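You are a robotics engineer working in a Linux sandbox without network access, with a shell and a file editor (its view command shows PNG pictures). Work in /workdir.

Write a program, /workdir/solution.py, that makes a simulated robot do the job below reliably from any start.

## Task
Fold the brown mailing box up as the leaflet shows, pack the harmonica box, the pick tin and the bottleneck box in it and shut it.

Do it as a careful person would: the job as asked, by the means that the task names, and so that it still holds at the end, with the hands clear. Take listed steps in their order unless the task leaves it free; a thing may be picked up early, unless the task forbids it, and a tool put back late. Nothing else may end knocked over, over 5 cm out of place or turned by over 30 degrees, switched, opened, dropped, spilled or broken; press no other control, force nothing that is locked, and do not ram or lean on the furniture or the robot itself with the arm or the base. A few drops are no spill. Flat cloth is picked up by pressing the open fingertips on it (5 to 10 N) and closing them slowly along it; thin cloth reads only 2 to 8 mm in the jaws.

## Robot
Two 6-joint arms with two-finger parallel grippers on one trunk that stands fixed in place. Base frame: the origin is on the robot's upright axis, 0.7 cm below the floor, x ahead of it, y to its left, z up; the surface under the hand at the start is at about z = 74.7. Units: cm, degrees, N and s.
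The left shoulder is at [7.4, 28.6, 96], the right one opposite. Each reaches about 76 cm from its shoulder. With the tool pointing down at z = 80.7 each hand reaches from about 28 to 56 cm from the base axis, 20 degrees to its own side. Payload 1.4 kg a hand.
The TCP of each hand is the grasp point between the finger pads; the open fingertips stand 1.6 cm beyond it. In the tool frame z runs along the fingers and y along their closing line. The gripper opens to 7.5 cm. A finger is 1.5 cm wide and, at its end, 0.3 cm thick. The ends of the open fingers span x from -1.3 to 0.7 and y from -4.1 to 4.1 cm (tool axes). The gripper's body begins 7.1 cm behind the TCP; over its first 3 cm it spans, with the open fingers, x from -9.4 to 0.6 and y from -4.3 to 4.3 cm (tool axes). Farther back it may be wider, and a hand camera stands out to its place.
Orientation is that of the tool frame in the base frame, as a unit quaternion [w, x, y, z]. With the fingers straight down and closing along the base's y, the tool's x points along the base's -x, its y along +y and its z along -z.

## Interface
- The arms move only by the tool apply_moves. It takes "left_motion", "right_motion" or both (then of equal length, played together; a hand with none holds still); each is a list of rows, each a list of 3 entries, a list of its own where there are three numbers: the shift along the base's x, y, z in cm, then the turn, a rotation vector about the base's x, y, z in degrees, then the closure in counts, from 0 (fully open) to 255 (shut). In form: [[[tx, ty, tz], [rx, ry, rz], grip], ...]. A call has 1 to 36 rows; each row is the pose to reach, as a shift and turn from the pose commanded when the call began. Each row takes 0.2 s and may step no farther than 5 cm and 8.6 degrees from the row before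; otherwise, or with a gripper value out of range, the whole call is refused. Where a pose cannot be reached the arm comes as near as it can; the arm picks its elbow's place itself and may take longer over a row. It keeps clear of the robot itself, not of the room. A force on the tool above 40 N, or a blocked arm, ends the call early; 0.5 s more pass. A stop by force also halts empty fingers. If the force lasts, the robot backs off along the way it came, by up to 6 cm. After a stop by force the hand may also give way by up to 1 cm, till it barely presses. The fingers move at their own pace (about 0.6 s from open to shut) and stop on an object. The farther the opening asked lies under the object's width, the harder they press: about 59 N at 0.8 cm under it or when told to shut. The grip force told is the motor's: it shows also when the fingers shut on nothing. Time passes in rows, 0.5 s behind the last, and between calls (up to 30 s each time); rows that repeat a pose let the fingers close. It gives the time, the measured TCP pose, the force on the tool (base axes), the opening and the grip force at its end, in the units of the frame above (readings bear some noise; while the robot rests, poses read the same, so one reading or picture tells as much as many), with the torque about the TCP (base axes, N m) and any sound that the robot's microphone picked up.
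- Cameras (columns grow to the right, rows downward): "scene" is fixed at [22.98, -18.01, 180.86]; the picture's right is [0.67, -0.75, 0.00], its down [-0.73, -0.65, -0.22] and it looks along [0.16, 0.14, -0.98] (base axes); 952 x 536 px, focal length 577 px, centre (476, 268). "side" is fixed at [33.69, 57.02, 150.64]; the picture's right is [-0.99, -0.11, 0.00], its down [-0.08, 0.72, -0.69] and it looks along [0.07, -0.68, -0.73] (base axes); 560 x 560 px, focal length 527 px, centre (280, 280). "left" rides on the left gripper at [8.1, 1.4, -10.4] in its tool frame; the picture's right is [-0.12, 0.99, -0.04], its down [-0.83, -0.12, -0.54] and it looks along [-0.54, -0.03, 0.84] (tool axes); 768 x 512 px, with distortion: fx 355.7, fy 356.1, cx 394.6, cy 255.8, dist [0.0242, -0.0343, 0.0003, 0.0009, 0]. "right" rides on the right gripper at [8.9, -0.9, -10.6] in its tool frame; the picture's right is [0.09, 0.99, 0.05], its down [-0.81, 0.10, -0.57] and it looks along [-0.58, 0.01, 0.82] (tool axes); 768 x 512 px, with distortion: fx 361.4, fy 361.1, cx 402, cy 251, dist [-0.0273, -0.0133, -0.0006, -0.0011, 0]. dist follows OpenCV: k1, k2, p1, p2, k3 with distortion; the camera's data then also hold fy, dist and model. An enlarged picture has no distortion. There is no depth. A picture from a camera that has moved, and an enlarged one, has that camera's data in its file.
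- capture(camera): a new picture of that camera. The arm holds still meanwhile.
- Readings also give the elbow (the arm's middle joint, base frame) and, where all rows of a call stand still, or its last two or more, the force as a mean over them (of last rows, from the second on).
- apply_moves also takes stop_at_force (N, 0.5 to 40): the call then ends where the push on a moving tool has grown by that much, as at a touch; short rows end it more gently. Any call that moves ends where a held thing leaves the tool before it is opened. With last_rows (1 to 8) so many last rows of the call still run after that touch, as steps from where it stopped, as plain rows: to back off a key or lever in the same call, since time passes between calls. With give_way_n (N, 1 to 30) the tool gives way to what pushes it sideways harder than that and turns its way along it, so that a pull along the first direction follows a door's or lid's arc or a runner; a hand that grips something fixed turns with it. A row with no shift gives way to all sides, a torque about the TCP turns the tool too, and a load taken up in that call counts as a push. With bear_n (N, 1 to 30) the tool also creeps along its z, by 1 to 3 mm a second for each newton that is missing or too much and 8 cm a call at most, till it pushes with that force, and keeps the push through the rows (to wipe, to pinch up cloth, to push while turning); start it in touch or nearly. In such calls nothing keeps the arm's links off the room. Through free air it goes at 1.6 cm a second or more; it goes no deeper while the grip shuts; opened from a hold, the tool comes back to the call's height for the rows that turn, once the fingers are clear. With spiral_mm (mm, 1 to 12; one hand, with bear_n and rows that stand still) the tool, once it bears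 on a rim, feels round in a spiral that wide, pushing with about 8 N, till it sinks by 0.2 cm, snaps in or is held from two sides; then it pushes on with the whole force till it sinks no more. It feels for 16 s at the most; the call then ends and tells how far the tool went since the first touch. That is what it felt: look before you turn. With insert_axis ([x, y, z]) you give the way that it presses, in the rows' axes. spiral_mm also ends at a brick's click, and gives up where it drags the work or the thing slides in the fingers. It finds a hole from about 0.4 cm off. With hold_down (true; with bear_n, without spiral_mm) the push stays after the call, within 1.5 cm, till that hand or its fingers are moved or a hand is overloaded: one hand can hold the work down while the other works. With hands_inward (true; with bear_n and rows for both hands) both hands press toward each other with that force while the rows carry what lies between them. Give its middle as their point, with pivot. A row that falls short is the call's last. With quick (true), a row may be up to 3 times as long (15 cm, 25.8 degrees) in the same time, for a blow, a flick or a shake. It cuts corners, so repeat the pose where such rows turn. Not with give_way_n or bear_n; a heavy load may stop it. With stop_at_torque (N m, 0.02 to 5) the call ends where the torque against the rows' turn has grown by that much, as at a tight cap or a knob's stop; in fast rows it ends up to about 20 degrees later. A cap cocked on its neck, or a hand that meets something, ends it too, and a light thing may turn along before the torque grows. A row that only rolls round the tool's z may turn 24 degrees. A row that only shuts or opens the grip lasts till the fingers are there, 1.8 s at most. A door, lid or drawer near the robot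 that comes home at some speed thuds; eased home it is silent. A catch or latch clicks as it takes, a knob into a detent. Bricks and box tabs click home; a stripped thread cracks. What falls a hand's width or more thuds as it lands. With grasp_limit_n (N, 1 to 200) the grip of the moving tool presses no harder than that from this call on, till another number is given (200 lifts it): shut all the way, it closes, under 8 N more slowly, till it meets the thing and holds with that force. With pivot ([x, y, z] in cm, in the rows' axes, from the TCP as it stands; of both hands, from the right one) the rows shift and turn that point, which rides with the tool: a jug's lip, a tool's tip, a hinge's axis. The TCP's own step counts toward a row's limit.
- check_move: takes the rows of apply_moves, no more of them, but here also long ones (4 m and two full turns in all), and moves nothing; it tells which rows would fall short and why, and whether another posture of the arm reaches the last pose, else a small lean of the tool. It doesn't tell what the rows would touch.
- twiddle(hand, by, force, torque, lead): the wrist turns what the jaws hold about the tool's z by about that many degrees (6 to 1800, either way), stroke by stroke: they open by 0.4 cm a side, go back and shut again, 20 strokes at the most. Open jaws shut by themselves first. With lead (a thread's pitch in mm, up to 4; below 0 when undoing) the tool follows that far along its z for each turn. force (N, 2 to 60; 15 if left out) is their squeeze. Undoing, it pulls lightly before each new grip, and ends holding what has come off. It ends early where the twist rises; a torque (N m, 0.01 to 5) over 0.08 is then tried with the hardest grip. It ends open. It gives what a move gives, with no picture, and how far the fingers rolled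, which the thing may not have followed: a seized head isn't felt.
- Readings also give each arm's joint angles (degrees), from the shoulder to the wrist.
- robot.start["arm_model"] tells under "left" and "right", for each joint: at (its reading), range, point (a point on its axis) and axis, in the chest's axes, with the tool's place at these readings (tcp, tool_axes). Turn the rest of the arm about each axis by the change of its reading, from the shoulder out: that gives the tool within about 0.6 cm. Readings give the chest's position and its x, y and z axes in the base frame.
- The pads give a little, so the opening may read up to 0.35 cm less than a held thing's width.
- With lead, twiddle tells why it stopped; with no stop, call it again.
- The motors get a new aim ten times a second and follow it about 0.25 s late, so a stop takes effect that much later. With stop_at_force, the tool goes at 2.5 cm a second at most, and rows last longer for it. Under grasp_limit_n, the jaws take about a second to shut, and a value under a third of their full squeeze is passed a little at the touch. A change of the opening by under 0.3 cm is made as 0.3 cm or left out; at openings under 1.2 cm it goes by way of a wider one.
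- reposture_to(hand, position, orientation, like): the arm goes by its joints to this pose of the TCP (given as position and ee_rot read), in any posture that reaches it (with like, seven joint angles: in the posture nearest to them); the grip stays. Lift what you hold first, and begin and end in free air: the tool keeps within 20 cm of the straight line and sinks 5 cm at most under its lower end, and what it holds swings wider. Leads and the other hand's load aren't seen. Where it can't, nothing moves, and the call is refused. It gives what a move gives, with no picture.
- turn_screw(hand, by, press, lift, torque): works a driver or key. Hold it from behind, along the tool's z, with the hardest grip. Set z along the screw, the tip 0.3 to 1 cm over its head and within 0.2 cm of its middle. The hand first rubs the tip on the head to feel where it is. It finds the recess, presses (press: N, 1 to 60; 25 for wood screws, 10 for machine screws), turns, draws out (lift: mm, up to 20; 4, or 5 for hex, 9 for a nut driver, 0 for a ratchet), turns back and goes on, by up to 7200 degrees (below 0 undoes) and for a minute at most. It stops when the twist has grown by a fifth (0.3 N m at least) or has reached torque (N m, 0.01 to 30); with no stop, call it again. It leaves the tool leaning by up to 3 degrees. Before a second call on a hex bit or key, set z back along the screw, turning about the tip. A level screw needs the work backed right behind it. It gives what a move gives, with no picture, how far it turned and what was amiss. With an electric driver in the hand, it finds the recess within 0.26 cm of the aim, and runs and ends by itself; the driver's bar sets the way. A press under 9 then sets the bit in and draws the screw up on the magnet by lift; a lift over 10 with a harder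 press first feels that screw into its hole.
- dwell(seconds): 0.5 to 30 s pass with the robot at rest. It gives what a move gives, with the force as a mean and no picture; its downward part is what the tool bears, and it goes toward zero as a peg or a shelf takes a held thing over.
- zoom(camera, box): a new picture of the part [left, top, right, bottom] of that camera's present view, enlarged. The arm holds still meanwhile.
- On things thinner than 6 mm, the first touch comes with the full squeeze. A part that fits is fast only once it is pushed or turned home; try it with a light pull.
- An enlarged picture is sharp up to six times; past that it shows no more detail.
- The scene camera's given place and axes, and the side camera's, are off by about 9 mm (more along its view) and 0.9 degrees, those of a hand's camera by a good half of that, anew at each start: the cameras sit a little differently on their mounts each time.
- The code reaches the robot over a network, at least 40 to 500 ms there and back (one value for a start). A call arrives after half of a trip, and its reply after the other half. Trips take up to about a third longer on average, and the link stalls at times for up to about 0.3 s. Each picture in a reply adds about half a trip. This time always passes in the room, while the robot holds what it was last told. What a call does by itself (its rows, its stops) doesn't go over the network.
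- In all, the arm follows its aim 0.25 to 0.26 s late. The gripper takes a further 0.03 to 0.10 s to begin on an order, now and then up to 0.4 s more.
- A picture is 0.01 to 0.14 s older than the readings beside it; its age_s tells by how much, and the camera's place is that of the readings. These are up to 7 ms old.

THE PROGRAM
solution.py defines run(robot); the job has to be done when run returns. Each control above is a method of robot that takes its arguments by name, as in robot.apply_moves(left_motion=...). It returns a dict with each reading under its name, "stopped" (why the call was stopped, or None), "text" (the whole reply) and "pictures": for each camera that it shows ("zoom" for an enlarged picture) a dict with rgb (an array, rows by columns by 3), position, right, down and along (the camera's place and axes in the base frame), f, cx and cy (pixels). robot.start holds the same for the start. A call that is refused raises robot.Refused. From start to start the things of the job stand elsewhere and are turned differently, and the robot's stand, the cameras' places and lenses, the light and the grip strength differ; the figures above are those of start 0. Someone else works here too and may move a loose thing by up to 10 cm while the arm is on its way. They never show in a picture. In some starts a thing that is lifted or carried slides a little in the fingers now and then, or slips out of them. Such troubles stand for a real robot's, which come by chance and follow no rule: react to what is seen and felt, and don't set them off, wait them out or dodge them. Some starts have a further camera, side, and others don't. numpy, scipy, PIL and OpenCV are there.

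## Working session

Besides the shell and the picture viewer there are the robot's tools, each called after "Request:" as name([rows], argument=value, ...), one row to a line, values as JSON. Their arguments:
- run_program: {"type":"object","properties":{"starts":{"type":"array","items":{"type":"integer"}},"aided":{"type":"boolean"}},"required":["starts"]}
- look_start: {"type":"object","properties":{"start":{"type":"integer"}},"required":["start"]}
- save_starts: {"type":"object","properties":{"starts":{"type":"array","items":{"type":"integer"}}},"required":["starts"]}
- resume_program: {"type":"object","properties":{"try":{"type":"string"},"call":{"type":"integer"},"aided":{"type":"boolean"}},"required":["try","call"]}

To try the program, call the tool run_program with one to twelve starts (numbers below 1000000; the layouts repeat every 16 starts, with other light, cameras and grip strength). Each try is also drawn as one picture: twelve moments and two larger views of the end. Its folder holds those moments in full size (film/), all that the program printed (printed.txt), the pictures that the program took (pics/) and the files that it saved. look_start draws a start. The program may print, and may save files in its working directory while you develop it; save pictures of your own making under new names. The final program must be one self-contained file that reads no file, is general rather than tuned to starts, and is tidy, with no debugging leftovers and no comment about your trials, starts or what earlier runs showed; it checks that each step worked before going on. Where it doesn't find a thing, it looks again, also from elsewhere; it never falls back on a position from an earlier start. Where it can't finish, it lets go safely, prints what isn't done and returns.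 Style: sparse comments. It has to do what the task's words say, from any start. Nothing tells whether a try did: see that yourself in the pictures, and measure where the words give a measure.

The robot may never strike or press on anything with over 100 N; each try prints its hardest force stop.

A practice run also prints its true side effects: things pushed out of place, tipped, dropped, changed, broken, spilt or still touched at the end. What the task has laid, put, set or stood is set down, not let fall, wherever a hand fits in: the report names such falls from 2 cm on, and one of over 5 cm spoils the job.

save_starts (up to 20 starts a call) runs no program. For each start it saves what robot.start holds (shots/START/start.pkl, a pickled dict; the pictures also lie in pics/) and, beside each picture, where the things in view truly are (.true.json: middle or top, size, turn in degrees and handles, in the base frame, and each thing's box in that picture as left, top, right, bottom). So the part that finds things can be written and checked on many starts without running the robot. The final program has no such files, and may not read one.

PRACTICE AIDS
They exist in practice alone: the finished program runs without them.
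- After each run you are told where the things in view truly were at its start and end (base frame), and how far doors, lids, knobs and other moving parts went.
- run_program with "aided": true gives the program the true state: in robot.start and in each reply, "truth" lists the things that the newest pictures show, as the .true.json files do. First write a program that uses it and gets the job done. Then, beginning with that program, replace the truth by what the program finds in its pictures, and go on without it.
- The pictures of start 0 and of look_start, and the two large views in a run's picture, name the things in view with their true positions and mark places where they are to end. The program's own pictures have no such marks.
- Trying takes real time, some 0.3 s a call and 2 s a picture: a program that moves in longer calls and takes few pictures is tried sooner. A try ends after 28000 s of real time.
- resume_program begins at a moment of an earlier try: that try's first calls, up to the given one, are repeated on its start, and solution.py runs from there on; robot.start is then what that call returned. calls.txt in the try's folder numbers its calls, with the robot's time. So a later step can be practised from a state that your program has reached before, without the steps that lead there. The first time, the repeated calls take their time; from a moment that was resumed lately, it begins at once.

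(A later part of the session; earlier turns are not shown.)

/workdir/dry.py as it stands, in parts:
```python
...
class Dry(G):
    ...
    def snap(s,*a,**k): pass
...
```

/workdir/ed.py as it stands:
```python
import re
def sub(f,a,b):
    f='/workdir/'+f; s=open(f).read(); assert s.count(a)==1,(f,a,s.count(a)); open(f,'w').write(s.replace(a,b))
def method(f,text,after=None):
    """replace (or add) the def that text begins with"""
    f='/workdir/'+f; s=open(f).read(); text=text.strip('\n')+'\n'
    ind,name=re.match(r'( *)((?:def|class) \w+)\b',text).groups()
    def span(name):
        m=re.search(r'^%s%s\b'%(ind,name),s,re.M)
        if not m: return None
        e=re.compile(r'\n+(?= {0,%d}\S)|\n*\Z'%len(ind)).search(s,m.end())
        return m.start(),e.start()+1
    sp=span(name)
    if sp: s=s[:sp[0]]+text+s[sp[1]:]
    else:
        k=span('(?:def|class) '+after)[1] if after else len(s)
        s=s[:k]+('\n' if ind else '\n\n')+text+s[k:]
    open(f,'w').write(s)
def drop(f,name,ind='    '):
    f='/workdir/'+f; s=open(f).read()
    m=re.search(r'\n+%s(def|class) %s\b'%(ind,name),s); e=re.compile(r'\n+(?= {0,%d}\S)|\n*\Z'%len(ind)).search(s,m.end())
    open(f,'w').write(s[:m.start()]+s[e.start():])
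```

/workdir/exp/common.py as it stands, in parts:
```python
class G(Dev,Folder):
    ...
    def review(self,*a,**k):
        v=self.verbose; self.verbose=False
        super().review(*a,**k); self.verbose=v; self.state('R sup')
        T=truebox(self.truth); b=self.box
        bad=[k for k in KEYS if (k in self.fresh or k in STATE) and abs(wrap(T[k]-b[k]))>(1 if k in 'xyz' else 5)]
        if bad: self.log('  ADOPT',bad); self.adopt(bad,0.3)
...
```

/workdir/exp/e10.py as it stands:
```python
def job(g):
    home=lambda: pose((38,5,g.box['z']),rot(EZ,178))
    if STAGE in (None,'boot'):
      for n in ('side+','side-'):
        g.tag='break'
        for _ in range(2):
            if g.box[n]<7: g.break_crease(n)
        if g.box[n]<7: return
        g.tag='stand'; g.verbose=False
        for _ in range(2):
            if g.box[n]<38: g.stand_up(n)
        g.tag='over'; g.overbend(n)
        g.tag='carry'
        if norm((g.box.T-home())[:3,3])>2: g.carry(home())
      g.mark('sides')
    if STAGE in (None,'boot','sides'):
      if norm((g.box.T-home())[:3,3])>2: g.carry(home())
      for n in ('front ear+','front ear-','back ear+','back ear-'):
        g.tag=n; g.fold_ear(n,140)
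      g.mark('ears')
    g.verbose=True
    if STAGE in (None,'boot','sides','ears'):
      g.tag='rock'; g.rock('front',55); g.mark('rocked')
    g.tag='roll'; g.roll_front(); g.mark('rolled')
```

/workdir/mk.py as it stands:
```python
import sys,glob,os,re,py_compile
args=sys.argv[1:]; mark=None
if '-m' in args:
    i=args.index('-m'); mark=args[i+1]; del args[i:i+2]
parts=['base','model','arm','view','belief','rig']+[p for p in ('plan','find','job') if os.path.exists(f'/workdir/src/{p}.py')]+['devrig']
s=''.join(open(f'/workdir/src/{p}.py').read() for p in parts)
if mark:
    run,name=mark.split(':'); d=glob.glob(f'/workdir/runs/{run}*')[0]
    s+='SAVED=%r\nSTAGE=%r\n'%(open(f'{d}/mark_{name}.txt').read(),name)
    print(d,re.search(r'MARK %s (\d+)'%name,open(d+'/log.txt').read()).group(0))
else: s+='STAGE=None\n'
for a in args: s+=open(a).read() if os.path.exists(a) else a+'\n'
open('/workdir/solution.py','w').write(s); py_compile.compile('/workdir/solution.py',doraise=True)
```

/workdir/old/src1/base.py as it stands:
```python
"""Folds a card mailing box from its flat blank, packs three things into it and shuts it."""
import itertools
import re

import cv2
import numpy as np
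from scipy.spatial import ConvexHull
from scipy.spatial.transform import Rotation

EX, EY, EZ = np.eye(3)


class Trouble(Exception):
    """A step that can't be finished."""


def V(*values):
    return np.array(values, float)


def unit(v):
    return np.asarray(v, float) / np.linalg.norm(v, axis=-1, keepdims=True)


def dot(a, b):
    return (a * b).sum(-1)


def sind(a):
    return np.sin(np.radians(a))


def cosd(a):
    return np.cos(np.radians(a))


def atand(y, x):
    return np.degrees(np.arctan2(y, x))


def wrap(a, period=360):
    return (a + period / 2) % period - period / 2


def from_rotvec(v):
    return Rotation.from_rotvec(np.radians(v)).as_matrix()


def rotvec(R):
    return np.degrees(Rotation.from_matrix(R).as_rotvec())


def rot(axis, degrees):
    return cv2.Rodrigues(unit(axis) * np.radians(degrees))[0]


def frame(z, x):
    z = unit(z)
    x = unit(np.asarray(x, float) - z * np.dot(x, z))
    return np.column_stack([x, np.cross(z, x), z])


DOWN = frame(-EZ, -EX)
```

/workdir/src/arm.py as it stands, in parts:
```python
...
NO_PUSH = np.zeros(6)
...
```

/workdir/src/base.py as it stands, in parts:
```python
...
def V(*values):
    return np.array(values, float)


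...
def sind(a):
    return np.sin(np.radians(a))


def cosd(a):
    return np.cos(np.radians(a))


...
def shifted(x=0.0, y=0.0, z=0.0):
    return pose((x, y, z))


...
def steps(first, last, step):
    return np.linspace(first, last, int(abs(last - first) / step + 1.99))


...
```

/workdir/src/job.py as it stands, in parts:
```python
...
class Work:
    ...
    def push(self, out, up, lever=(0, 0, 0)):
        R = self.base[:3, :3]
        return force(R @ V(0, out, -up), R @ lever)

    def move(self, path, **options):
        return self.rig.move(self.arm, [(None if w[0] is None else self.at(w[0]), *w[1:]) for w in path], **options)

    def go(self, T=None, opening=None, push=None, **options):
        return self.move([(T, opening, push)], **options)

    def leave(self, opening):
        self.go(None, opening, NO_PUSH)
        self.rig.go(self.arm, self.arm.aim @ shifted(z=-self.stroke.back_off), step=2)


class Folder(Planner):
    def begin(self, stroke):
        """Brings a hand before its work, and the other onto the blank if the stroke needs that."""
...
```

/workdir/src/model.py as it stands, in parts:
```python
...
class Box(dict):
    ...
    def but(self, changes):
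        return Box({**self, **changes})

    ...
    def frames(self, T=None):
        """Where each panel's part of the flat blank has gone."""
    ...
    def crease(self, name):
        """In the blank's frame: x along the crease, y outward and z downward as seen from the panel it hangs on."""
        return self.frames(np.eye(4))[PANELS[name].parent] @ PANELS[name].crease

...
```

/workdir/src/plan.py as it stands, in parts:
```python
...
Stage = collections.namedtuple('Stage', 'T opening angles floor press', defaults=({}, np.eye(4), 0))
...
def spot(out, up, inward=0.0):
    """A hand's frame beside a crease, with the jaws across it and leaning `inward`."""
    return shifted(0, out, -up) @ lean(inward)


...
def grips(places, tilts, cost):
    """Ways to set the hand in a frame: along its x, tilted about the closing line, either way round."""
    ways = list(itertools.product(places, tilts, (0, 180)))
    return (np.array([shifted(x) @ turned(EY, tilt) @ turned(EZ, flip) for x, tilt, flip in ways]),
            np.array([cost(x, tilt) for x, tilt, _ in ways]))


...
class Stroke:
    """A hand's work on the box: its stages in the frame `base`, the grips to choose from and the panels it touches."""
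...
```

```bash
cd /workdir && python3 - <<'E'
from ed import *
method('src/job.py','''
    def roll_front(self):
        """The back of a finger lifts the front wall and tips the inner wall over the ears; the jaws press it home."""
        box = self.box
        base = box.crease('front')

        def stage(front, roll, tilt, bite, opening):
            inner = max(min(roll / 2, max(13, box['inner'])), roll - 85)
            angles = {'front': front, 'top': roll - inner, 'inner': inner}
            edge = inv(base) @ box.but(angles).frames(np.eye(4))['inner'] @ V(0, -19.8, 0, 1)
            along = max(front + roll, 104 + tilt)
            tip = spot(edge[1] - bite * cosd(along), -edge[2] - bite * sind(along), tilt)
            return Stage(tip @ shifted(y=opening / 2 + 0.2 * cosd(roll)), opening, angles)
        front, roll = box['front'], box['top'] + box['inner']
        rise = [stage(a, roll, (a - 90) * 0.5 - 10, np.interp(a, [50, 90], [2.0, 1.3]), 0) for a in steps(front, 90, 12)]
        over = [stage(np.interp(a, [45, 80, 120], [91, 82, 86]), a, np.interp(a, [0, 60], [-10, 0]), np.interp(a, [40, 100], [1.3, 1.8]),
                      np.interp(a, [0, 60, 105, 150], [0, 6, 6, 3.5])) for a in steps(roll + 10, 150, 12)]
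        start = Stage(shifted(y=1.2) @ rise[0].T, 0, rise[0].angles)
        shut = Stage(spot(-0.33, 1.8), 1, dict(front=90, top=90, inner=90))
        work = self.begin(Stroke(base, [start] + rise[1::2] + over[::2] + [shut],
                                 grips((-1.5, 0, 1.5), range(-40, 41, 10), lambda x, t: abs(x) / 20 + abs(t) / 100),
                                 ['front', 'top', 'inner'], 4, True))
        work.go(start.T)
        work.move([(s.T, 0, work.push(-2 * sind(s.angles['front']), 2 * cosd(s.angles['front']))) for s in rise], step=1.2)
        for s in over:
            a = s.angles['top'] + s.angles['inner']
            work.go(s.T, s.opening, work.push(np.interp(a, [20, 80], [-4, 2]), np.interp(a, [0, 80], [0, -7])), step=1.2)
        self.snap()
        work.go(spot(-0.8, 2.2), 2.2, work.push(0, -2), grasp_limit_n=25)
        work.go(shut.T, 0, NO_PUSH, rest=5)
        self.snap()
        work.leave(4)
        self.review(work.arm, {n: 90 for n in ('front', 'top', 'inner', 'side+', 'side-', 'front ear+', 'front ear-')}, 0.5)
''')
E
python3 mk.py -m 040:rocked exp/common.py exp/e10.py; ./py dry.py 7 | grep -v "choose 1.00"
```

```text
/workdir/runs/040_start7 MARK rocked 208
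== 7
  choose 0.98 left x2 t0 (array([-4.5, 24. ]), array([ 0.,  0., -1.])) 0.3s
MARK rolled t=33
```

Request:
resume_program(try="040_start7", call=208, aided=true)

```text
start 7: the program ran to its end; ended at 455 s after 30 calls; force stops 0; side effects: wj box front is still touched; wj box lid is still touched; wj box roll is still touched; wj box inner is still touched; picture: runs/041_start7/film.png
truly, at the start (base frame, cm): brown mailing box middle [36.7, 19.4, 73.7], turned 170.0 degrees; harmonica box middle [66.9, 11.5, 75.8], turned 157.0 degrees; brown mailing box inside top [36.7, 19.2, 73.9], turned 170.0 degrees; pick tin middle [66.4, 4.9, 75.6], turned 166.0 degrees; bottleneck box middle [61.2, -2.2, 76.0], turned 83.0 degrees; teal band t-shirt middle [32.4, -41.2, 76.7], its own corners (two of the hem, then the upper outer ends) [[24.5, -41.4, 73.7], [31.7, -40.8, 73.7], [37.0, -51.3, 73.7], [27.2, -33.4, 73.7]], the middle of its top edge [40.7, -43.8, 74.1], 20% lying open; brown mailing box right side middle [25.6, 21.2, 73.7], turned to 0.0 degrees (shut 90.0, open 0.0); brown mailing box front wall middle [38.7, 30.9, 73.7], turned to -0.0 degrees (shut 90.0, open 0.0); brown mailing box right front ear middle [27.6, 32.8, 73.7], turned to -0.0 degrees (shut 90.0, open 0.0); brown mailing box wall top middle [39.1, 33.8, 73.7], turned to -0.0 degrees (shut 90.0, open 0.0); brown mailing box inner wall middle [39.6, 36.6, 73.7], turned to 0.0 degrees (shut 90.0, open 0.0); brown mailing box back wall middle [34.7, 7.8, 73.7], turned to -0.0 degrees (shut 90.0, open 0.0); brown mailing box right back ear middle [23.7, 9.7, 73.7], turned to 0.0 degrees (shut 90.0, open 0.0); brown mailing box left side middle [47.8, 17.5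, 73.7], turned to 0.0 degrees (shut 90.0, open 0.0); brown mailing box left front ear middle [49.7, 29.1, 73.7], turned to -0.0 degrees (shut 90.0, open 0.0); brown mailing box left back ear middle [45.8, 6.0, 73.7], turned to 0.0 degrees (shut 90.0, open 0.0)
truly, at the end (base frame, cm): brown mailing box middle [37.9, 5.1, 75.5], turned 178.0 degrees; harmonica box middle [66.9, 11.5, 75.8], turned 157.0 degrees; brown mailing box inside top [37.9, 4.9, 75.6], turned 178.0 degrees; pick tin middle [66.4, 4.9, 75.6], turned 166.0 degrees; bottleneck box middle [61.2, -2.2, 76.0], turned 83.0 degrees; brown mailing box front wall middle [38.2, 13.5, 79.4], turned to 95.1 degrees (shut 90.0, open 0.0); brown mailing box wall top middle [38.1, 12.7, 82.2], turned to 9.9 degrees (shut 90.0, open 0.0); brown mailing box lid middle [37.1, -17.7, 73.7], turned to 3.0 degrees (shut 90.0, open 0.0); brown mailing box inner wall middle [38.1, 11.5, 84.8], turned to 1.5 degrees (shut 90.0, open 0.0); brown mailing box right front ear middle [31.4, 12.6, 80.0], turned to 108.1 degrees (shut 90.0, open 0.0); brown mailing box left lid wing middle [47.3, -18.4, 73.7], turned to 0.2 degrees (shut 90.0, open 0.0); brown mailing box left front ear middle [45.0, 12.3, 80.1], turned to 104.0 degrees (shut 90.0, open 0.0); brown mailing box lid flap middle [36.8, -28.5, 73.7], turned to 0.0 degrees (shut 90.0, open 0.0); brown mailing box back wall middle [37.5, -6.5, 73.8], turned to 6.3 degrees (shut 90.0, open 0.0); brown mailing box right side middle [28.4, 5.0, 77.9], turned to 72.5 degrees (shut 90.0, open 0.0); brown mailing box left back ear middle [44.5, -4.9, 77.3], turned to 80.0 degrees (shut 90.0, open 0.0)
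truly, parts that move: brown mailing box right side turns from 90 (shut) to 0 (open) degrees: 0 at the start, 0 to 89.2 on the way, 72.5 at the end; brown mailing box front wall turns from 90 (shut) to 0 (open) degrees: -0 at the start, -0 to 100.2 on the way, 95.1 at the end; brown mailing box right front ear turns from 90 (shut) to 0 (open) degrees: -0 at the start, -0.3 to 141.1 on the way, 108.1 at the end; brown mailing box wall top turns from 90 (shut) to 0 (open) degrees: -0 at the start, -0 to 22.3 on the way, 9.9 at the end; brown mailing box inner wall turns from 90 (shut) to 0 (open) degrees: 0 at the start, 0 to 12 on the way, 1.5 at the end; brown mailing box back wall turns from 90 (shut) to 0 (open) degrees: -0 at the start, -2.6 to 6.3 on the way, 6.3 at the end; brown mailing box right back ear turns from 90 (shut) to 0 (open) degrees: 0 at the start, -0.7 to 139.2 on the way, 80.1 at the end; brown mailing box left side turns from 90 (shut) to 0 (open) degrees: 0 at the start, 0 to 88 on the way, 80.7 at the end
```

```bash
cd /workdir && ./lg | grep -v choose | sed -E 's/(BE|W)[-+]=[0-9]*\?? //g; s/\| R.*//'
```

```text
runs/041_start7
[211] roll :  S-=81? S+=80? FE-=81 FE+=81 F=26 | L[1.4 -22.1 5.6] F[1 -0 1] w0.0 
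[214] roll :  S-=81? S+=80? FE-=81 FE+=81 F=26 | L[1.5 -19.4 2.7] F[2 2 3] w0.0 
[215] roll : TILT4 S-=81? S+=80? FE-=88 FE+=87 F=82 T=6 I=6 B=4 | L[1.6 -9.3 9.7] F[3 -3 0] w0.0 
[216] roll : TILT4 S-=81? S+=78 FE-=94 FE+=93 F=91 T=9 I=7 B=4 | L[1.6 -8.2 9.5] F[-1 -2 1] w1.0 
[217] roll : TILT3 S-=81? S+=78 FE-=103 FE+=100 F=92 T=12 I=9 B=3 | L[1.6 -8.5 9.1] F[3 -4 1] w2.2 
[218] roll : TILT1 S-=81? S+=78 FE-=109 FE+=105 F=93 T=13 I=11 B=1 | L[1.6 -9.0 8.5] F[0 -3 2] w3.3 
[219] roll :  S-=81? S+=78 FE-=112 FE+=107 F=94 T=16 I=12 | L[1.6 -9.5 8.2] F[1 -4 4] w4.5 
[220] roll :  S-=81? S+=78 FE-=114 FE+=108 F=94 T=21 I=12 | L[1.6 -10.0 7.9] F[-0 -2 4] w5.7 
[221] roll :  S-=81? S+=78 FE-=114 FE+=108 F=94 T=22 I=11 | L[1.6 -10.5 7.5] F[-0 -1 5] w5.9 
[222] roll :  S-=81? S+=78? FE-=109 FE+=105 F=93 T=15 I=4 | L[1.8 -11.5 6.7] F[-2 -2 5] w5.9 
[223] roll :  S-=81? S+=78? FE-=109 FE+=105 F=93 T=15 I=4 | L[1.9 -11.7 6.0] F[0 -4 9] w5.9 
[224] roll :  S-=81? S+=78? FE-=110 FE+=106 F=94 T=15 I=3 | L[1.9 -11.7 6.0] F[0 -4 11] w5.9 
[225] roll :  S-=81? S+=77 FE-=116 FE+=109 F=94 T=16 I=6 | L[1.9 -11.8 4.8] F[0 -6 9] w5.4 
[226] roll :  S-=81? S+=77 FE-=113 FE+=106 F=94 T=16 I=7 | L[1.8 -11.6 4.3] F[-0 -5 8] w4.7 
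[227] roll :  S-=81? S+=77 FE-=112 FE+=106 F=94 T=17 I=7 | L[1.9 -11.5 3.5] F[-0 -4 7] w4.1 
[228] roll :  S-=81? S+=77 FE-=112 FE+=107 F=94 T=18 I=7 | L[1.7 -11.4 2.9] F[1 -4 7] w3.4 
[229] roll snap:  S-=81? S+=77 FE-=112 FE+=107 F=94 T=18 I=7 | L[1.7 -11.4 2.9] F[1 -4 7] w3.4 
[230] roll :  S-=81? S+=77 FE-=118 FE+=110 F=95 T=17 I=6 | L[1.8 -10.8 2.7] F[3 -7 3] w2.4 
[231] roll :  S-=81? S+=77 FE-=101 FE+=100 F=92 T=15 I=6 | L[1.7 -9.9 2.5] F[1 -2 2] w0.0 
[232] roll snap:  S-=81? S+=77 FE-=101 FE+=100 F=92 T=15 I=6 | L[1.7 -9.9 2.5] F[1 -2 2] w0.0 
[233] roll :  S-=81? S+=74 FE-=131 FE+=141 F=100 T=15 I=2 | L[1.8 -11.1 2.5] F[1 -5 3] w4.0 
[234] roll : TILT9 S-=81? S+=73 FE-=104 FE+=109 F=95 T=10 I=2 B=6 L=3 | L[1.8 -10.5 5.6] F[0 -3 -2] w4.0 
   [235] scene 0.46
   [236] side 0.40
   [237] left 0.13 BAD
[237] roll R sup: box 37.9 5.1 178 TILT9 (-0.1 +0.0 -1.7 -0) S-=81?(98) S+=72(87) FE-=104(88) FE+=108(94) F=95 T=10(88) I=2(79) B=6(-0) L=3(-0) 
  ADOPT ['z', 'top', 'inner', 'back', 'side+', 'front ear+', 'front ear-']
MARK rolled 238
```

```bash
cd /workdir && wc -l src/*.py exp/*.py && cat src/base.py src/model.py src/arm.py
```

```text
  184 src/arm.py
   91 src/base.py
   58 src/belief.py
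  128 src/devlib.py
   91 src/devrig.py
  208 src/job.py
  161 src/model.py
  180 src/plan.py
  157 src/rig.py
  147 src/view.py
   41 exp/common.py
   18 exp/e1.py
   24 exp/e10.py
   20 exp/e11.py
    5 exp/e12.py
   16 exp/e13.py
   25 exp/e2.py
   25 exp/e3.py
   17 exp/e4.py
   36 exp/e5.py
   19 exp/e6.py
   36 exp/e7.py
   33 exp/e8.py
   35 exp/e9.py
 1755 total
"""Folds a card mailing box from its flat blank, packs three things into it and shuts it."""
import collections
import itertools
import re

import cv2
import numpy as np
from numpy.linalg import inv, norm
from scipy.spatial.distance import cdist
from scipy.spatial.transform import Rotation

EX, EY, EZ = np.eye(3)


class Trouble(Exception):
    """A step that can't be finished."""


def V(*values):
    return np.array(values, float)


def unit(v):
    return np.asarray(v, float) / np.linalg.norm(v, axis=-1, keepdims=True)


def dot(a, b):
    return (a * b).sum(-1)


def sind(a):
    return np.sin(np.radians(a))


def cosd(a):
    return np.cos(np.radians(a))


def atand(y, x):
    return np.degrees(np.arctan2(y, x))


def wrap(a, period=360):
    return (a + period / 2) % period - period / 2


def from_rotvec(v):
    return Rotation.from_rotvec(np.radians(v)).as_matrix()


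def rotvec(R):
    return np.degrees(Rotation.from_matrix(R).as_rotvec())


def rot(axis, degrees):
    return cv2.Rodrigues(unit(axis) * np.radians(degrees))[0]


def frame(z, x):
    z = unit(z)
    x = unit(np.asarray(x, float) - z * np.dot(x, z))
    return np.column_stack([x, np.cross(z, x), z])


def pose(p=(0, 0, 0), R=np.eye(3)):
    T = np.zeros(np.shape(R)[:-2] + (4, 4))
    T[..., :3, :3], T[..., :3, 3], T[..., 3, 3] = R, p, 1
    return T


def split(T):
    return T[..., :3, 3], T[..., :3, :3]


def moved(T, points):
    return points @ np.swapaxes(T[..., :3, :3], -1, -2) + T[..., None, :3, 3]


def shifted(x=0.0, y=0.0, z=0.0):
    return pose((x, y, z))


def turned(axis, degrees):
    return pose(R=rot(axis, degrees))


def steps(first, last, step):
    return np.linspace(first, last, int(abs(last - first) / step + 1.99))


DOWN = frame(-EZ, -EX)


# ---------------------------------------------------------------- the blank
# Blank frame: origin under the middle of the floor, x across, y toward the lid, z up.

HALF_CARD = 0.15
STATE = ['x', 'y', 'z', 'yaw']


class Panel:
    def __init__(self, name, parent, hinge, outward, outline):
        self.name, self.parent = name, parent
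        self.hinge = V(*hinge, HALF_CARD)
        self.axis = np.cross(V(*outward, 0), EZ)
        poly = np.array(outline, float)
        self.outline = poly if cv2.contourArea(np.float32(poly), True) > 0 else poly[::-1]
        out, along = (poly - hinge) @ outward, (poly - hinge) @ self.axis[:2]
        self.reach = out.max()
        self.crease = pose(self.hinge + self.axis * along[out > self.reach - 0.01].mean(), frame(-EZ, -self.axis))
        hull = cv2.convexHull(np.float32(poly))[:, 0].astype(float)
        along = np.roll(hull, -1, 0) - hull
        self.normals = along[:, ::-1] * [1, -1] / np.linalg.norm(along, axis=1)[:, None]
        self.offsets = (self.normals * hull).sum(1)


def mirrored(half):
    return half + [(-x, y) for x, y in half[::-1]]


def make_panels():
    panels = [
        Panel('floor', None, (0, 0), (1, 0), mirrored([(8.65, -9.15), (8.65, 9.15)])),
        Panel('front', 'floor', (0, -9.15), (0, -1), mirrored([(8.79, -9.15), (8.79, -14.27), (8.39, -14.27)])),
        Panel('top', 'front', (0, -14.27), (0, -1), mirrored([(8.39, -14.27), (8.39, -14.92)])),
        Panel('inner', 'top', (0, -14.92), (0, -1),
              mirrored([(8.39, -14.92), (8.1, -19.8), (6.52, -19.8), (6.32, -20.1), (3.2, -20.1), (3.0, -19.8)])),
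        Panel('back', 'floor', (0, 9.15), (0, 1), mirrored([(8.67, 9.15), (8.67, 14.27), (8.25, 14.27)])),
        Panel('lid', 'back', (0, 14.27), (0, 1), mirrored([(8.25, 14.27), (8.25, 31.56)])),
        Panel('flap', 'lid', (0, 31.56), (0, 1), mirrored([(7.72, 31.56), (6.5, 35.83)]))]
    for s, tag in ((1, '+'), (-1, '-')):
        def on_side(points):
            return [(s * x, y) for x, y in points]
        panels += [
            Panel('side' + tag, 'floor', (s * 8.65, 0), (s, 0),
                  on_side([(8.65, -8.85), (13.76, -8.85), (13.76, 8.85), (8.65, 8.85)])),
            Panel('front ear' + tag, 'side' + tag, (0, -8.85), (0, -1),
                  on_side([(8.98, -8.85), (13.6, -8.85), (13.6, -12.8), (12.6, -14.77), (8.98, -14.77)])),
            Panel('back ear' + tag, 'side' + tag, (0, 8.85), (0, 1),
                  on_side([(8.98, 8.85), (13.6, 8.85), (13.6, 12.65), (12.6, 14.65), (8.98, 14.65)])),
            Panel('wing' + tag, 'lid', (s * 8.25, 0), (s, 0),
                  on_side([(8.25, 14.89), (9.05, 15.05), (9.9, 15.63), (10.78, 16.62), (11.68, 17.95),
                           (12.5, 19.57), (12.5, 29.2), (8.25, 30.94)]))]
    return {p.name: p for p in panels}


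PANELS = make_panels()
NAMES = list(PANELS)
KEYS = STATE + NAMES[1:]


def lineage(name):
    return [] if name == 'floor' else [name] + lineage(PANELS[name].parent)


def make_edge_samples(spacing=0.6):
    """Points on the panels' borders: panel, place, outward direction, and the crease they lie on (0: a cut edge)."""
    rows = []
    slots = [np.array([(a, -8.71), (a, -8.22), (a + 3.66, -8.22), (a + 3.66, -8.71)]) for a in (-6.6, 2.94)]
    for i, panel in enumerate(PANELS.values()):
        joined = [p for p in PANELS.values() if p.parent and panel.name in (p.name, p.parent)]
        for poly in [panel.outline] + (slots if i == 0 else []):
            for a, b in zip(poly, np.roll(poly, -1, 0)):
                length = np.linalg.norm(b - a)
                if length < 0.6:
                    continue
                t = (b - a) / length
                crease = [NAMES.index(p.name) for p in joined
                          if max(abs(np.cross(p.axis, V(*e, 0) - p.hinge)[2]) for e in (a, b)) < 0.02]
                n = max(1, round(length / spacing))
                rows += [(i, *(a + (b - a) * (k + 0.5) / n), t[1], -t[0], max(crease + [0])) for k in range(n)]
    rows = np.array(rows)
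    flat = np.zeros((len(rows), 1))
    return (rows[:, 0].astype(int), np.hstack([rows[:, 1:3], flat + HALF_CARD]),
            np.hstack([rows[:, 3:5], flat]), rows[:, 5].astype(int))


EDGE_PANEL, EDGE_POINT, EDGE_OUT, EDGE_CREASE = make_edge_samples()
MOVED_BY = np.array([[h in lineage(n) for h in NAMES[1:]] for n in NAMES])


class Box(dict):
    """The blank's place on the table and the angle of each crease."""

    def __init__(self, *args, **values):
        super().__init__({k: 0.0 for k in KEYS})
        self.update(*args, **values)

    def but(self, changes):
        return Box({**self, **changes})

    @property
    def T(self):
        return pose((self['x'], self['y'], self['z']), rot(EZ, self['yaw']))

    def at(self, x, y, z):
        return (self.T @ V(x, y, z, 1))[:3]

    def frames(self, T=None):
        """Where each panel's part of the flat blank has gone."""
        out = {'floor': self.T if T is None else T}
        for name in NAMES[1:]:
            panel = PANELS[name]
            turn = rot(panel.axis, self[name])
            out[name] = out[panel.parent] @ pose(panel.hinge - turn @ panel.hinge, turn)
        return out

    def crease(self, name):
        """In the blank's frame: x along the crease, y outward and z downward as seen from the panel it hangs on."""
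        return self.frames(np.eye(4))[PANELS[name].parent] @ PANELS[name].crease

    def edges(self, eye):
        """The border samples that show from `eye`: index, place, direction, outward direction, face normal."""
        frames = self.frames()
        ts, Rs = split(np.array(list(frames.values()))[EDGE_PANEL])
        P = np.einsum('nij,nj->ni', Rs, EDGE_POINT) + ts
        out = np.einsum('nij,nj->ni', Rs, EDGE_OUT)
        facing = np.sign(((eye - P) * Rs[:, :, 2]).sum(1))
        face = Rs[:, :, 2] * facing[:, None]
        bend = np.array([0.0] + [self[n] for n in NAMES[1:]])[EDGE_CREASE] * facing
        P = P + HALF_CARD * (face - out * np.tan(np.radians(np.clip(bend, 0, 130)) / 2)[:, None])
        shows = (EDGE_CREASE == 0) | (np.abs(bend) > 35)
        for i, name in enumerate(NAMES):
            t, R = split(frames[name])
            a, b = (P - t) @ R - V(0, 0, HALF_CARD), (eye - t) @ R - V(0, 0, HALF_CARD)
            for level in (HALF_CARD - 0.02, 0.02 - HALF_CARD):
                u = (level - a[:, 2]) / (b[2] - a[:, 2] + 1e-9)
                hit = a[:, :2] + u[:, None] * (b - a)[:, :2]
                inside = (hit @ PANELS[name].normals.T < PANELS[name].offsets + 0.05).all(1)
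                shows &= ~(inside & (u * np.linalg.norm(b - a, axis=1) > 0.1) & (u < 1) & (EDGE_PANEL != i))
        k = np.flatnonzero(shows)
        return k, P[k], np.cross(Rs[k, :, 2], out[k]), out[k], face[k]

    def jacobian(self, k, P):
        J = np.zeros((len(P), 3, len(KEYS)))
        J[:, :, :3] = np.eye(3)
        J[:, :, 3] = np.radians(np.cross(EZ, P - self.at(0, 0, 0)))
        frames = self.frames()
        for j, name in enumerate(NAMES[1:]):
            t, R = split(frames[name])
            m = MOVED_BY[EDGE_PANEL[k], j]
            J[m, :, 4 + j] = np.radians(np.cross(R @ PANELS[name].axis, P[m] - t - R @ PANELS[name].hinge))
        return J

    def distances(self, P, T=None):
        """About how far points are from each panel."""
        out = {}
        for name, F in self.frames(T).items():
            p = (P - F[:3, 3]) @ F[:3, :3]
            beside = np.max([p[..., 0] * a + p[..., 1] * b - c for (a, b), c in zip(PANELS[name].normals, PANELS[name].offsets)], 0)
            out[name] = np.hypot(np.maximum(beside, 0), p[..., 2] - HALF_CARD) - HALF_CARD
        return out


# ---------------------------------------------------------------- the arms
# A hand's place is always that of the middle between its fingertips.

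TIP = V(-0.25, 0, 1.6)
WRIST = V(-4.4, 0, -16.67) - TIP
UPPER_ARM, FOREARM, WRIST_LINK, ELBOW_KINK = 26.4, 25.23, 7.4, 13.76
FULL_OPENING = 7.5
JOINT_STIFFNESS = V(80, 80, 80, 10, 10, 10)
NO_PUSH = np.zeros(6)


def force(f, lever=(0, 0, 0)):
    return np.r_[f, np.cross(lever, f)]


def nudged(T, shift):
    return pose(T[:3, 3] + shift[3:], from_rotvec(shift[:3]) @ T[:3, :3])


def between(T, goal):
    return np.r_[rotvec((goal @ inv(T))[:3, :3]), (goal - T)[:3, 3]]


def hand_pose(side, q):
    q = np.moveaxis(q, -1, 0)[..., None]
    out, n = EX * cosd(q[0]) + EY * sind(q[0]), EY * cosd(q[0]) - EX * sind(q[0])
    upper, fore, d = (out * sind(a) + EZ * cosd(a) for a in (q[1], q[1] + q[2] - ELBOW_KINK, q[1] + q[2] + q[3]))
    z, x0 = d * cosd(q[4]) - n * sind(q[4]), np.cross(n, d)
    x = x0 * cosd(q[5]) + np.cross(z, x0) * sind(q[5])
    R = np.stack([x, np.cross(z, x), z], -1)
    return pose(V(6, 30 * side, 96) + 2 * out + UPPER_ARM * upper + FOREARM * fore + WRIST_LINK * d - R @ WRIST, R)


class Posture:
    """The joints of an arm whose hand has the pose `T`, which may be a stack of poses."""

    def __init__(self, side, T):
        root, (tip, R) = V(6, 30 * side, 96), split(T)
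        wrist, z = tip + R @ WRIST, R[..., 2]
        out = unit((wrist - root) * [1, 1, 0])
        n = np.cross(EZ, out)
        d = unit(z - n * dot(z, n)[..., None])
        shoulder, knuckle = root + 2 * out, wrist - WRIST_LINK * d
        r, h = dot(knuckle - shoulder, out), (knuckle - shoulder)[..., 2]
        self.stretch = np.hypot(r, h)
        c = np.clip((self.stretch ** 2 - UPPER_ARM ** 2 - FOREARM ** 2) / (2 * UPPER_ARM * FOREARM), -1, 1)
        q2 = atand(r, h) - atand(FOREARM * np.sqrt(1 - c * c), UPPER_ARM + FOREARM * c)
        q3 = np.degrees(np.arccos(c)) + ELBOW_KINK
        q4 = wrap(atand(dot(d, out), d[..., 2]) - q2 - q3)
        q5 = -np.degrees(np.arcsin(dot(z, n)))
        x0 = np.cross(n, d)
        q6 = atand(dot(np.cross(x0, R[..., 0]), z), dot(x0, R[..., 0]))
        self.q = np.stack([atand(out[..., 1], out[..., 0]), q2, q3, q4, q5, q6], -1)
        elbow = shoulder + UPPER_ARM * (out * sind(q2)[..., None] + EZ * cosd(q2)[..., None])
        self.side, self.T, self.tip, self.R, self.down = side, T, tip, R, d
        self.points, self.axes = [root, shoulder, elbow, knuckle, wrist, wrist], [EZ, n, n, n, x0, z]

    def margin(self, zeros=0):
        """Degrees left to the nearest end of a joint."""
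        q = np.abs(self.q - zeros)
        return np.min([(50.6 - self.stretch) * 5, 170 - q[..., 2], 87 - q[..., 3], 84 - q[..., 4], 117 - q[..., 5]], 0)

    def links(self):
        """The arm above the hand as (end, end, radius)."""
        _, shoulder, elbow, knuckle, wrist, _ = self.points
        return [(shoulder, elbow, 4.5), (elbow, knuckle, 4.0), (knuckle, wrist, 3.8), (wrist, wrist - 7 * self.axes[4], 3.4)]

    def joint_effects(self):
        return np.array([np.r_[a, np.radians(np.cross(a, self.tip - p))] for a, p in zip(self.axes, self.points)]).T

    def torques(self, push):
        """The joints' torques for a push, given as force (N) and moment (N cm) about the fingertips."""
        return np.stack([dot(a, np.cross(self.tip - p, push[:3]) + push[3:]) for a, p in zip(self.axes, self.points)], -1) / 100

    def pushing(self, push):
        """The pose to ask for so that the soft joints give that push at this one."""
        return hand_pose(self.side, self.q + np.degrees(self.torques(push) / JOINT_STIFFNESS))

    def error_terms(self, push=NO_PUSH):
        """How the hand's true place depends on the joints' zeros, their sag, their play and the arm's seat."""
        _, shoulder, elbow, knuckle, wrist, _ = self.points
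        masses = [(1.3, (shoulder + elbow) / 2), (0.9, (elbow + knuckle) / 2),
                  (0.45, knuckle + 5 * self.down - 5 * self.axes[4]), (0.35, wrist + 3 * self.axes[5]),
                  (0.7, self.tip + self.R @ V(-3.95, 0, -9.1))]
        load = V(0, *[0.098 * sum(m * (c - self.points[j]) for m, c in masses[j - 1:]) @ np.cross(self.axes[j], EZ)
                      for j in range(1, 6)]) - self.torques(push)
        J = self.joint_effects()
        return np.hstack([J, (J * load)[:, 1:5], (J * np.tanh(load / V(1, 1, 1, 0.1, 0.05, 1)))[:, 3:5], np.eye(6)])


ARM_ERROR = np.r_[np.zeros(6), 0.03, 0.04, 0.25, 0.25, 0.22, 0.05, np.zeros(6)]
ARM_DOUBT = np.r_[0.6, 0.8, 0.6, 2.0, 1.8, 1.8, 0.03, 0.04, 0.1, 0.1, 0.08, 0.05, [0.15] * 3, [0.15] * 3]
JOINT_SCATTER = V(0.14, 0.04, 0.07, 0.12, 0.12, 0.25)


def block(xs, ys, zs):
    return list(itertools.product(xs, ys, zs))


def hand_pieces(opening, camera):
    """The hand as convex pieces, in tool axes from the fingertips: four of the fingers, then body and camera."""
    pieces = []
    for s in (1, -1):
        def ys(thickness):
            return s * opening / 2, s * (opening / 2 + thickness)
        middle = block((-5.0, 0.75), ys(1.5), [-4.9])
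        pieces += [block((-0.55, 0.55), ys(0.25), [0]) + middle,
                   middle + block([-9.15], ys(2.2), [-6.3]) + block((-9.15, 0.85), ys(2.5), [-8.2])]
    wide = max(4.3, opening / 2 + 2.5)
    pieces += [block((-9.15, 0.85), (-wide, wide), (-8.0, -10.8)), block((-9.0, -1.2), (-3, 3), (-10.8, -16)),
               np.array(block((-1.5, 1.5), (-1.3, 1.3), (-1.6, 1.4))) + camera + V(0.5, 0, -0.6),
               np.array(block((-9.5, 0), (-0.7, 0.7), (-1.2, 0))) + camera]
    return [np.array(p, float) for p in pieces]


def hand_balls(opening, camera):
    """The hand as balls (x, y, z, radius), which are the more generous the farther they are from the fingertips."""
    balls = []
    for depth in (0.25, 0.9, 1.6, 2.4, 3.3, 4.4, 5.7, 7.2):
        r = np.interp(depth, [0, 4.9, 8.2], [0.13, 0.75, 1.25])
        xs = np.linspace(np.interp(depth, [0, 4.9, 6.3], [-0.55, -5.0, -9.15]) + r, 0.65 - r, 3 + (depth > 5))
        balls += [(*c, r) for c in block(xs, (-opening / 2 - r, opening / 2 + r), [-depth])]
    wide = max(4.3, opening / 2 + 2.5) - 1.5
    balls += [(*c, 1.6) for c in block((-7.7, -4.2, -0.7), np.linspace(-wide, wide, 4), [-9.4])]
    balls += [(-5, 0, -13, 3.7), (*(camera + V(0.5, 0, -0.7)), 1.9)] + [(*(camera - V(x, 0, 0.6)), 0.9) for x in (2.5, 5)]
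    balls = np.array(balls)
    balls[:, 3] += 0.06 * norm(balls[:, :3] * [1, 0, 1], axis=1)
    return balls


class Arm:
    def __init__(self, name, start):
        self.name, self.side = name, 1 if name == 'left' else -1
        self.error = ARM_ERROR
        self.read(start)
        self.wanted = self.sent = self.reading
        self.wanted_opening, self.push, self.astray = self.opening, NO_PUSH, False
        self.camera = (inv(self.reading) @ V(*start['pictures'][name]['position'], 1))[:3]

    def read(self, reply):
        w, x, y, z = reply[self.name + '_ee_rot']
        self.reading = pose(reply[self.name + '_position'], Rotation.from_quat([x, y, z, w]).as_matrix()) @ pose(TIP)
        self.force = V(*reply.get(self.name + '_mean force', reply[self.name + '_contact_force']))
        self.opening = reply[self.name + '_grip_width']

    def shift(self, T, push):
        return Posture(self.side, T).error_terms(push) @ self.error

    def truly(self, T):
        return nudged(T, self.shift(T, self.push))

    def as_read(self, T, push):
        return nudged(T, -self.shift(nudged(T, -self.shift(T, push)), push))

    @property
    def pose(self):
        return self.truly(self.reading)

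    @property
    def tip(self):
        return self.pose[:3, 3]

    @property
    def aim(self):
        return self.truly(self.wanted)

    def bulk(self, posture):
        """The whole arm as a few large balls: their middles and radii."""
        hand = np.array([(0, 0, -1, 1.5), (-2, 0, -5, 3.5), (-4, 0, -10, 5), (*self.camera, 2)])
        links = [(a + (b - a) * u, r) for (a, b, r), n in zip(posture.links(), (3, 5, 1, 2)) for u in np.linspace(1, 0, n, False)]
        middles = np.concatenate([moved(posture.T, hand[:, :3]), np.stack([c for c, _ in links], -2)], -2)
        return middles, np.r_[hand[:, 3], [r for _, r in links]]

    def ease(self, T):
        """How well poses keep from the joints' ends, the robot's shelf and its shoulders: 1 is ample, 0 is not at all."""
        posture = Posture(self.side, T)
        hand = moved(T, np.array([(-1.9, 0, -2.7), (-3.8, 0, -7.2), self.camera]))
        P = np.concatenate([hand, np.stack(posture.points[3:5], -2)], -2)
        shelf = norm(np.maximum(np.abs(P - V(0, 0, 81.7)) - V(14, 41, 0.8), 0), axis=-1)
        seats = norm(np.maximum(np.abs(np.abs(P) - V(6, 30, 91.4)) - V(0, 0, 6.4), 0), axis=-1) - 3.5
        body = (np.minimum(shelf, seats) - V(8.4, 10.5, 5.8, 9, 7)).min(-1)
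        return np.minimum((posture.margin(self.error[:6]) - 2) / 10, body / 3)
```

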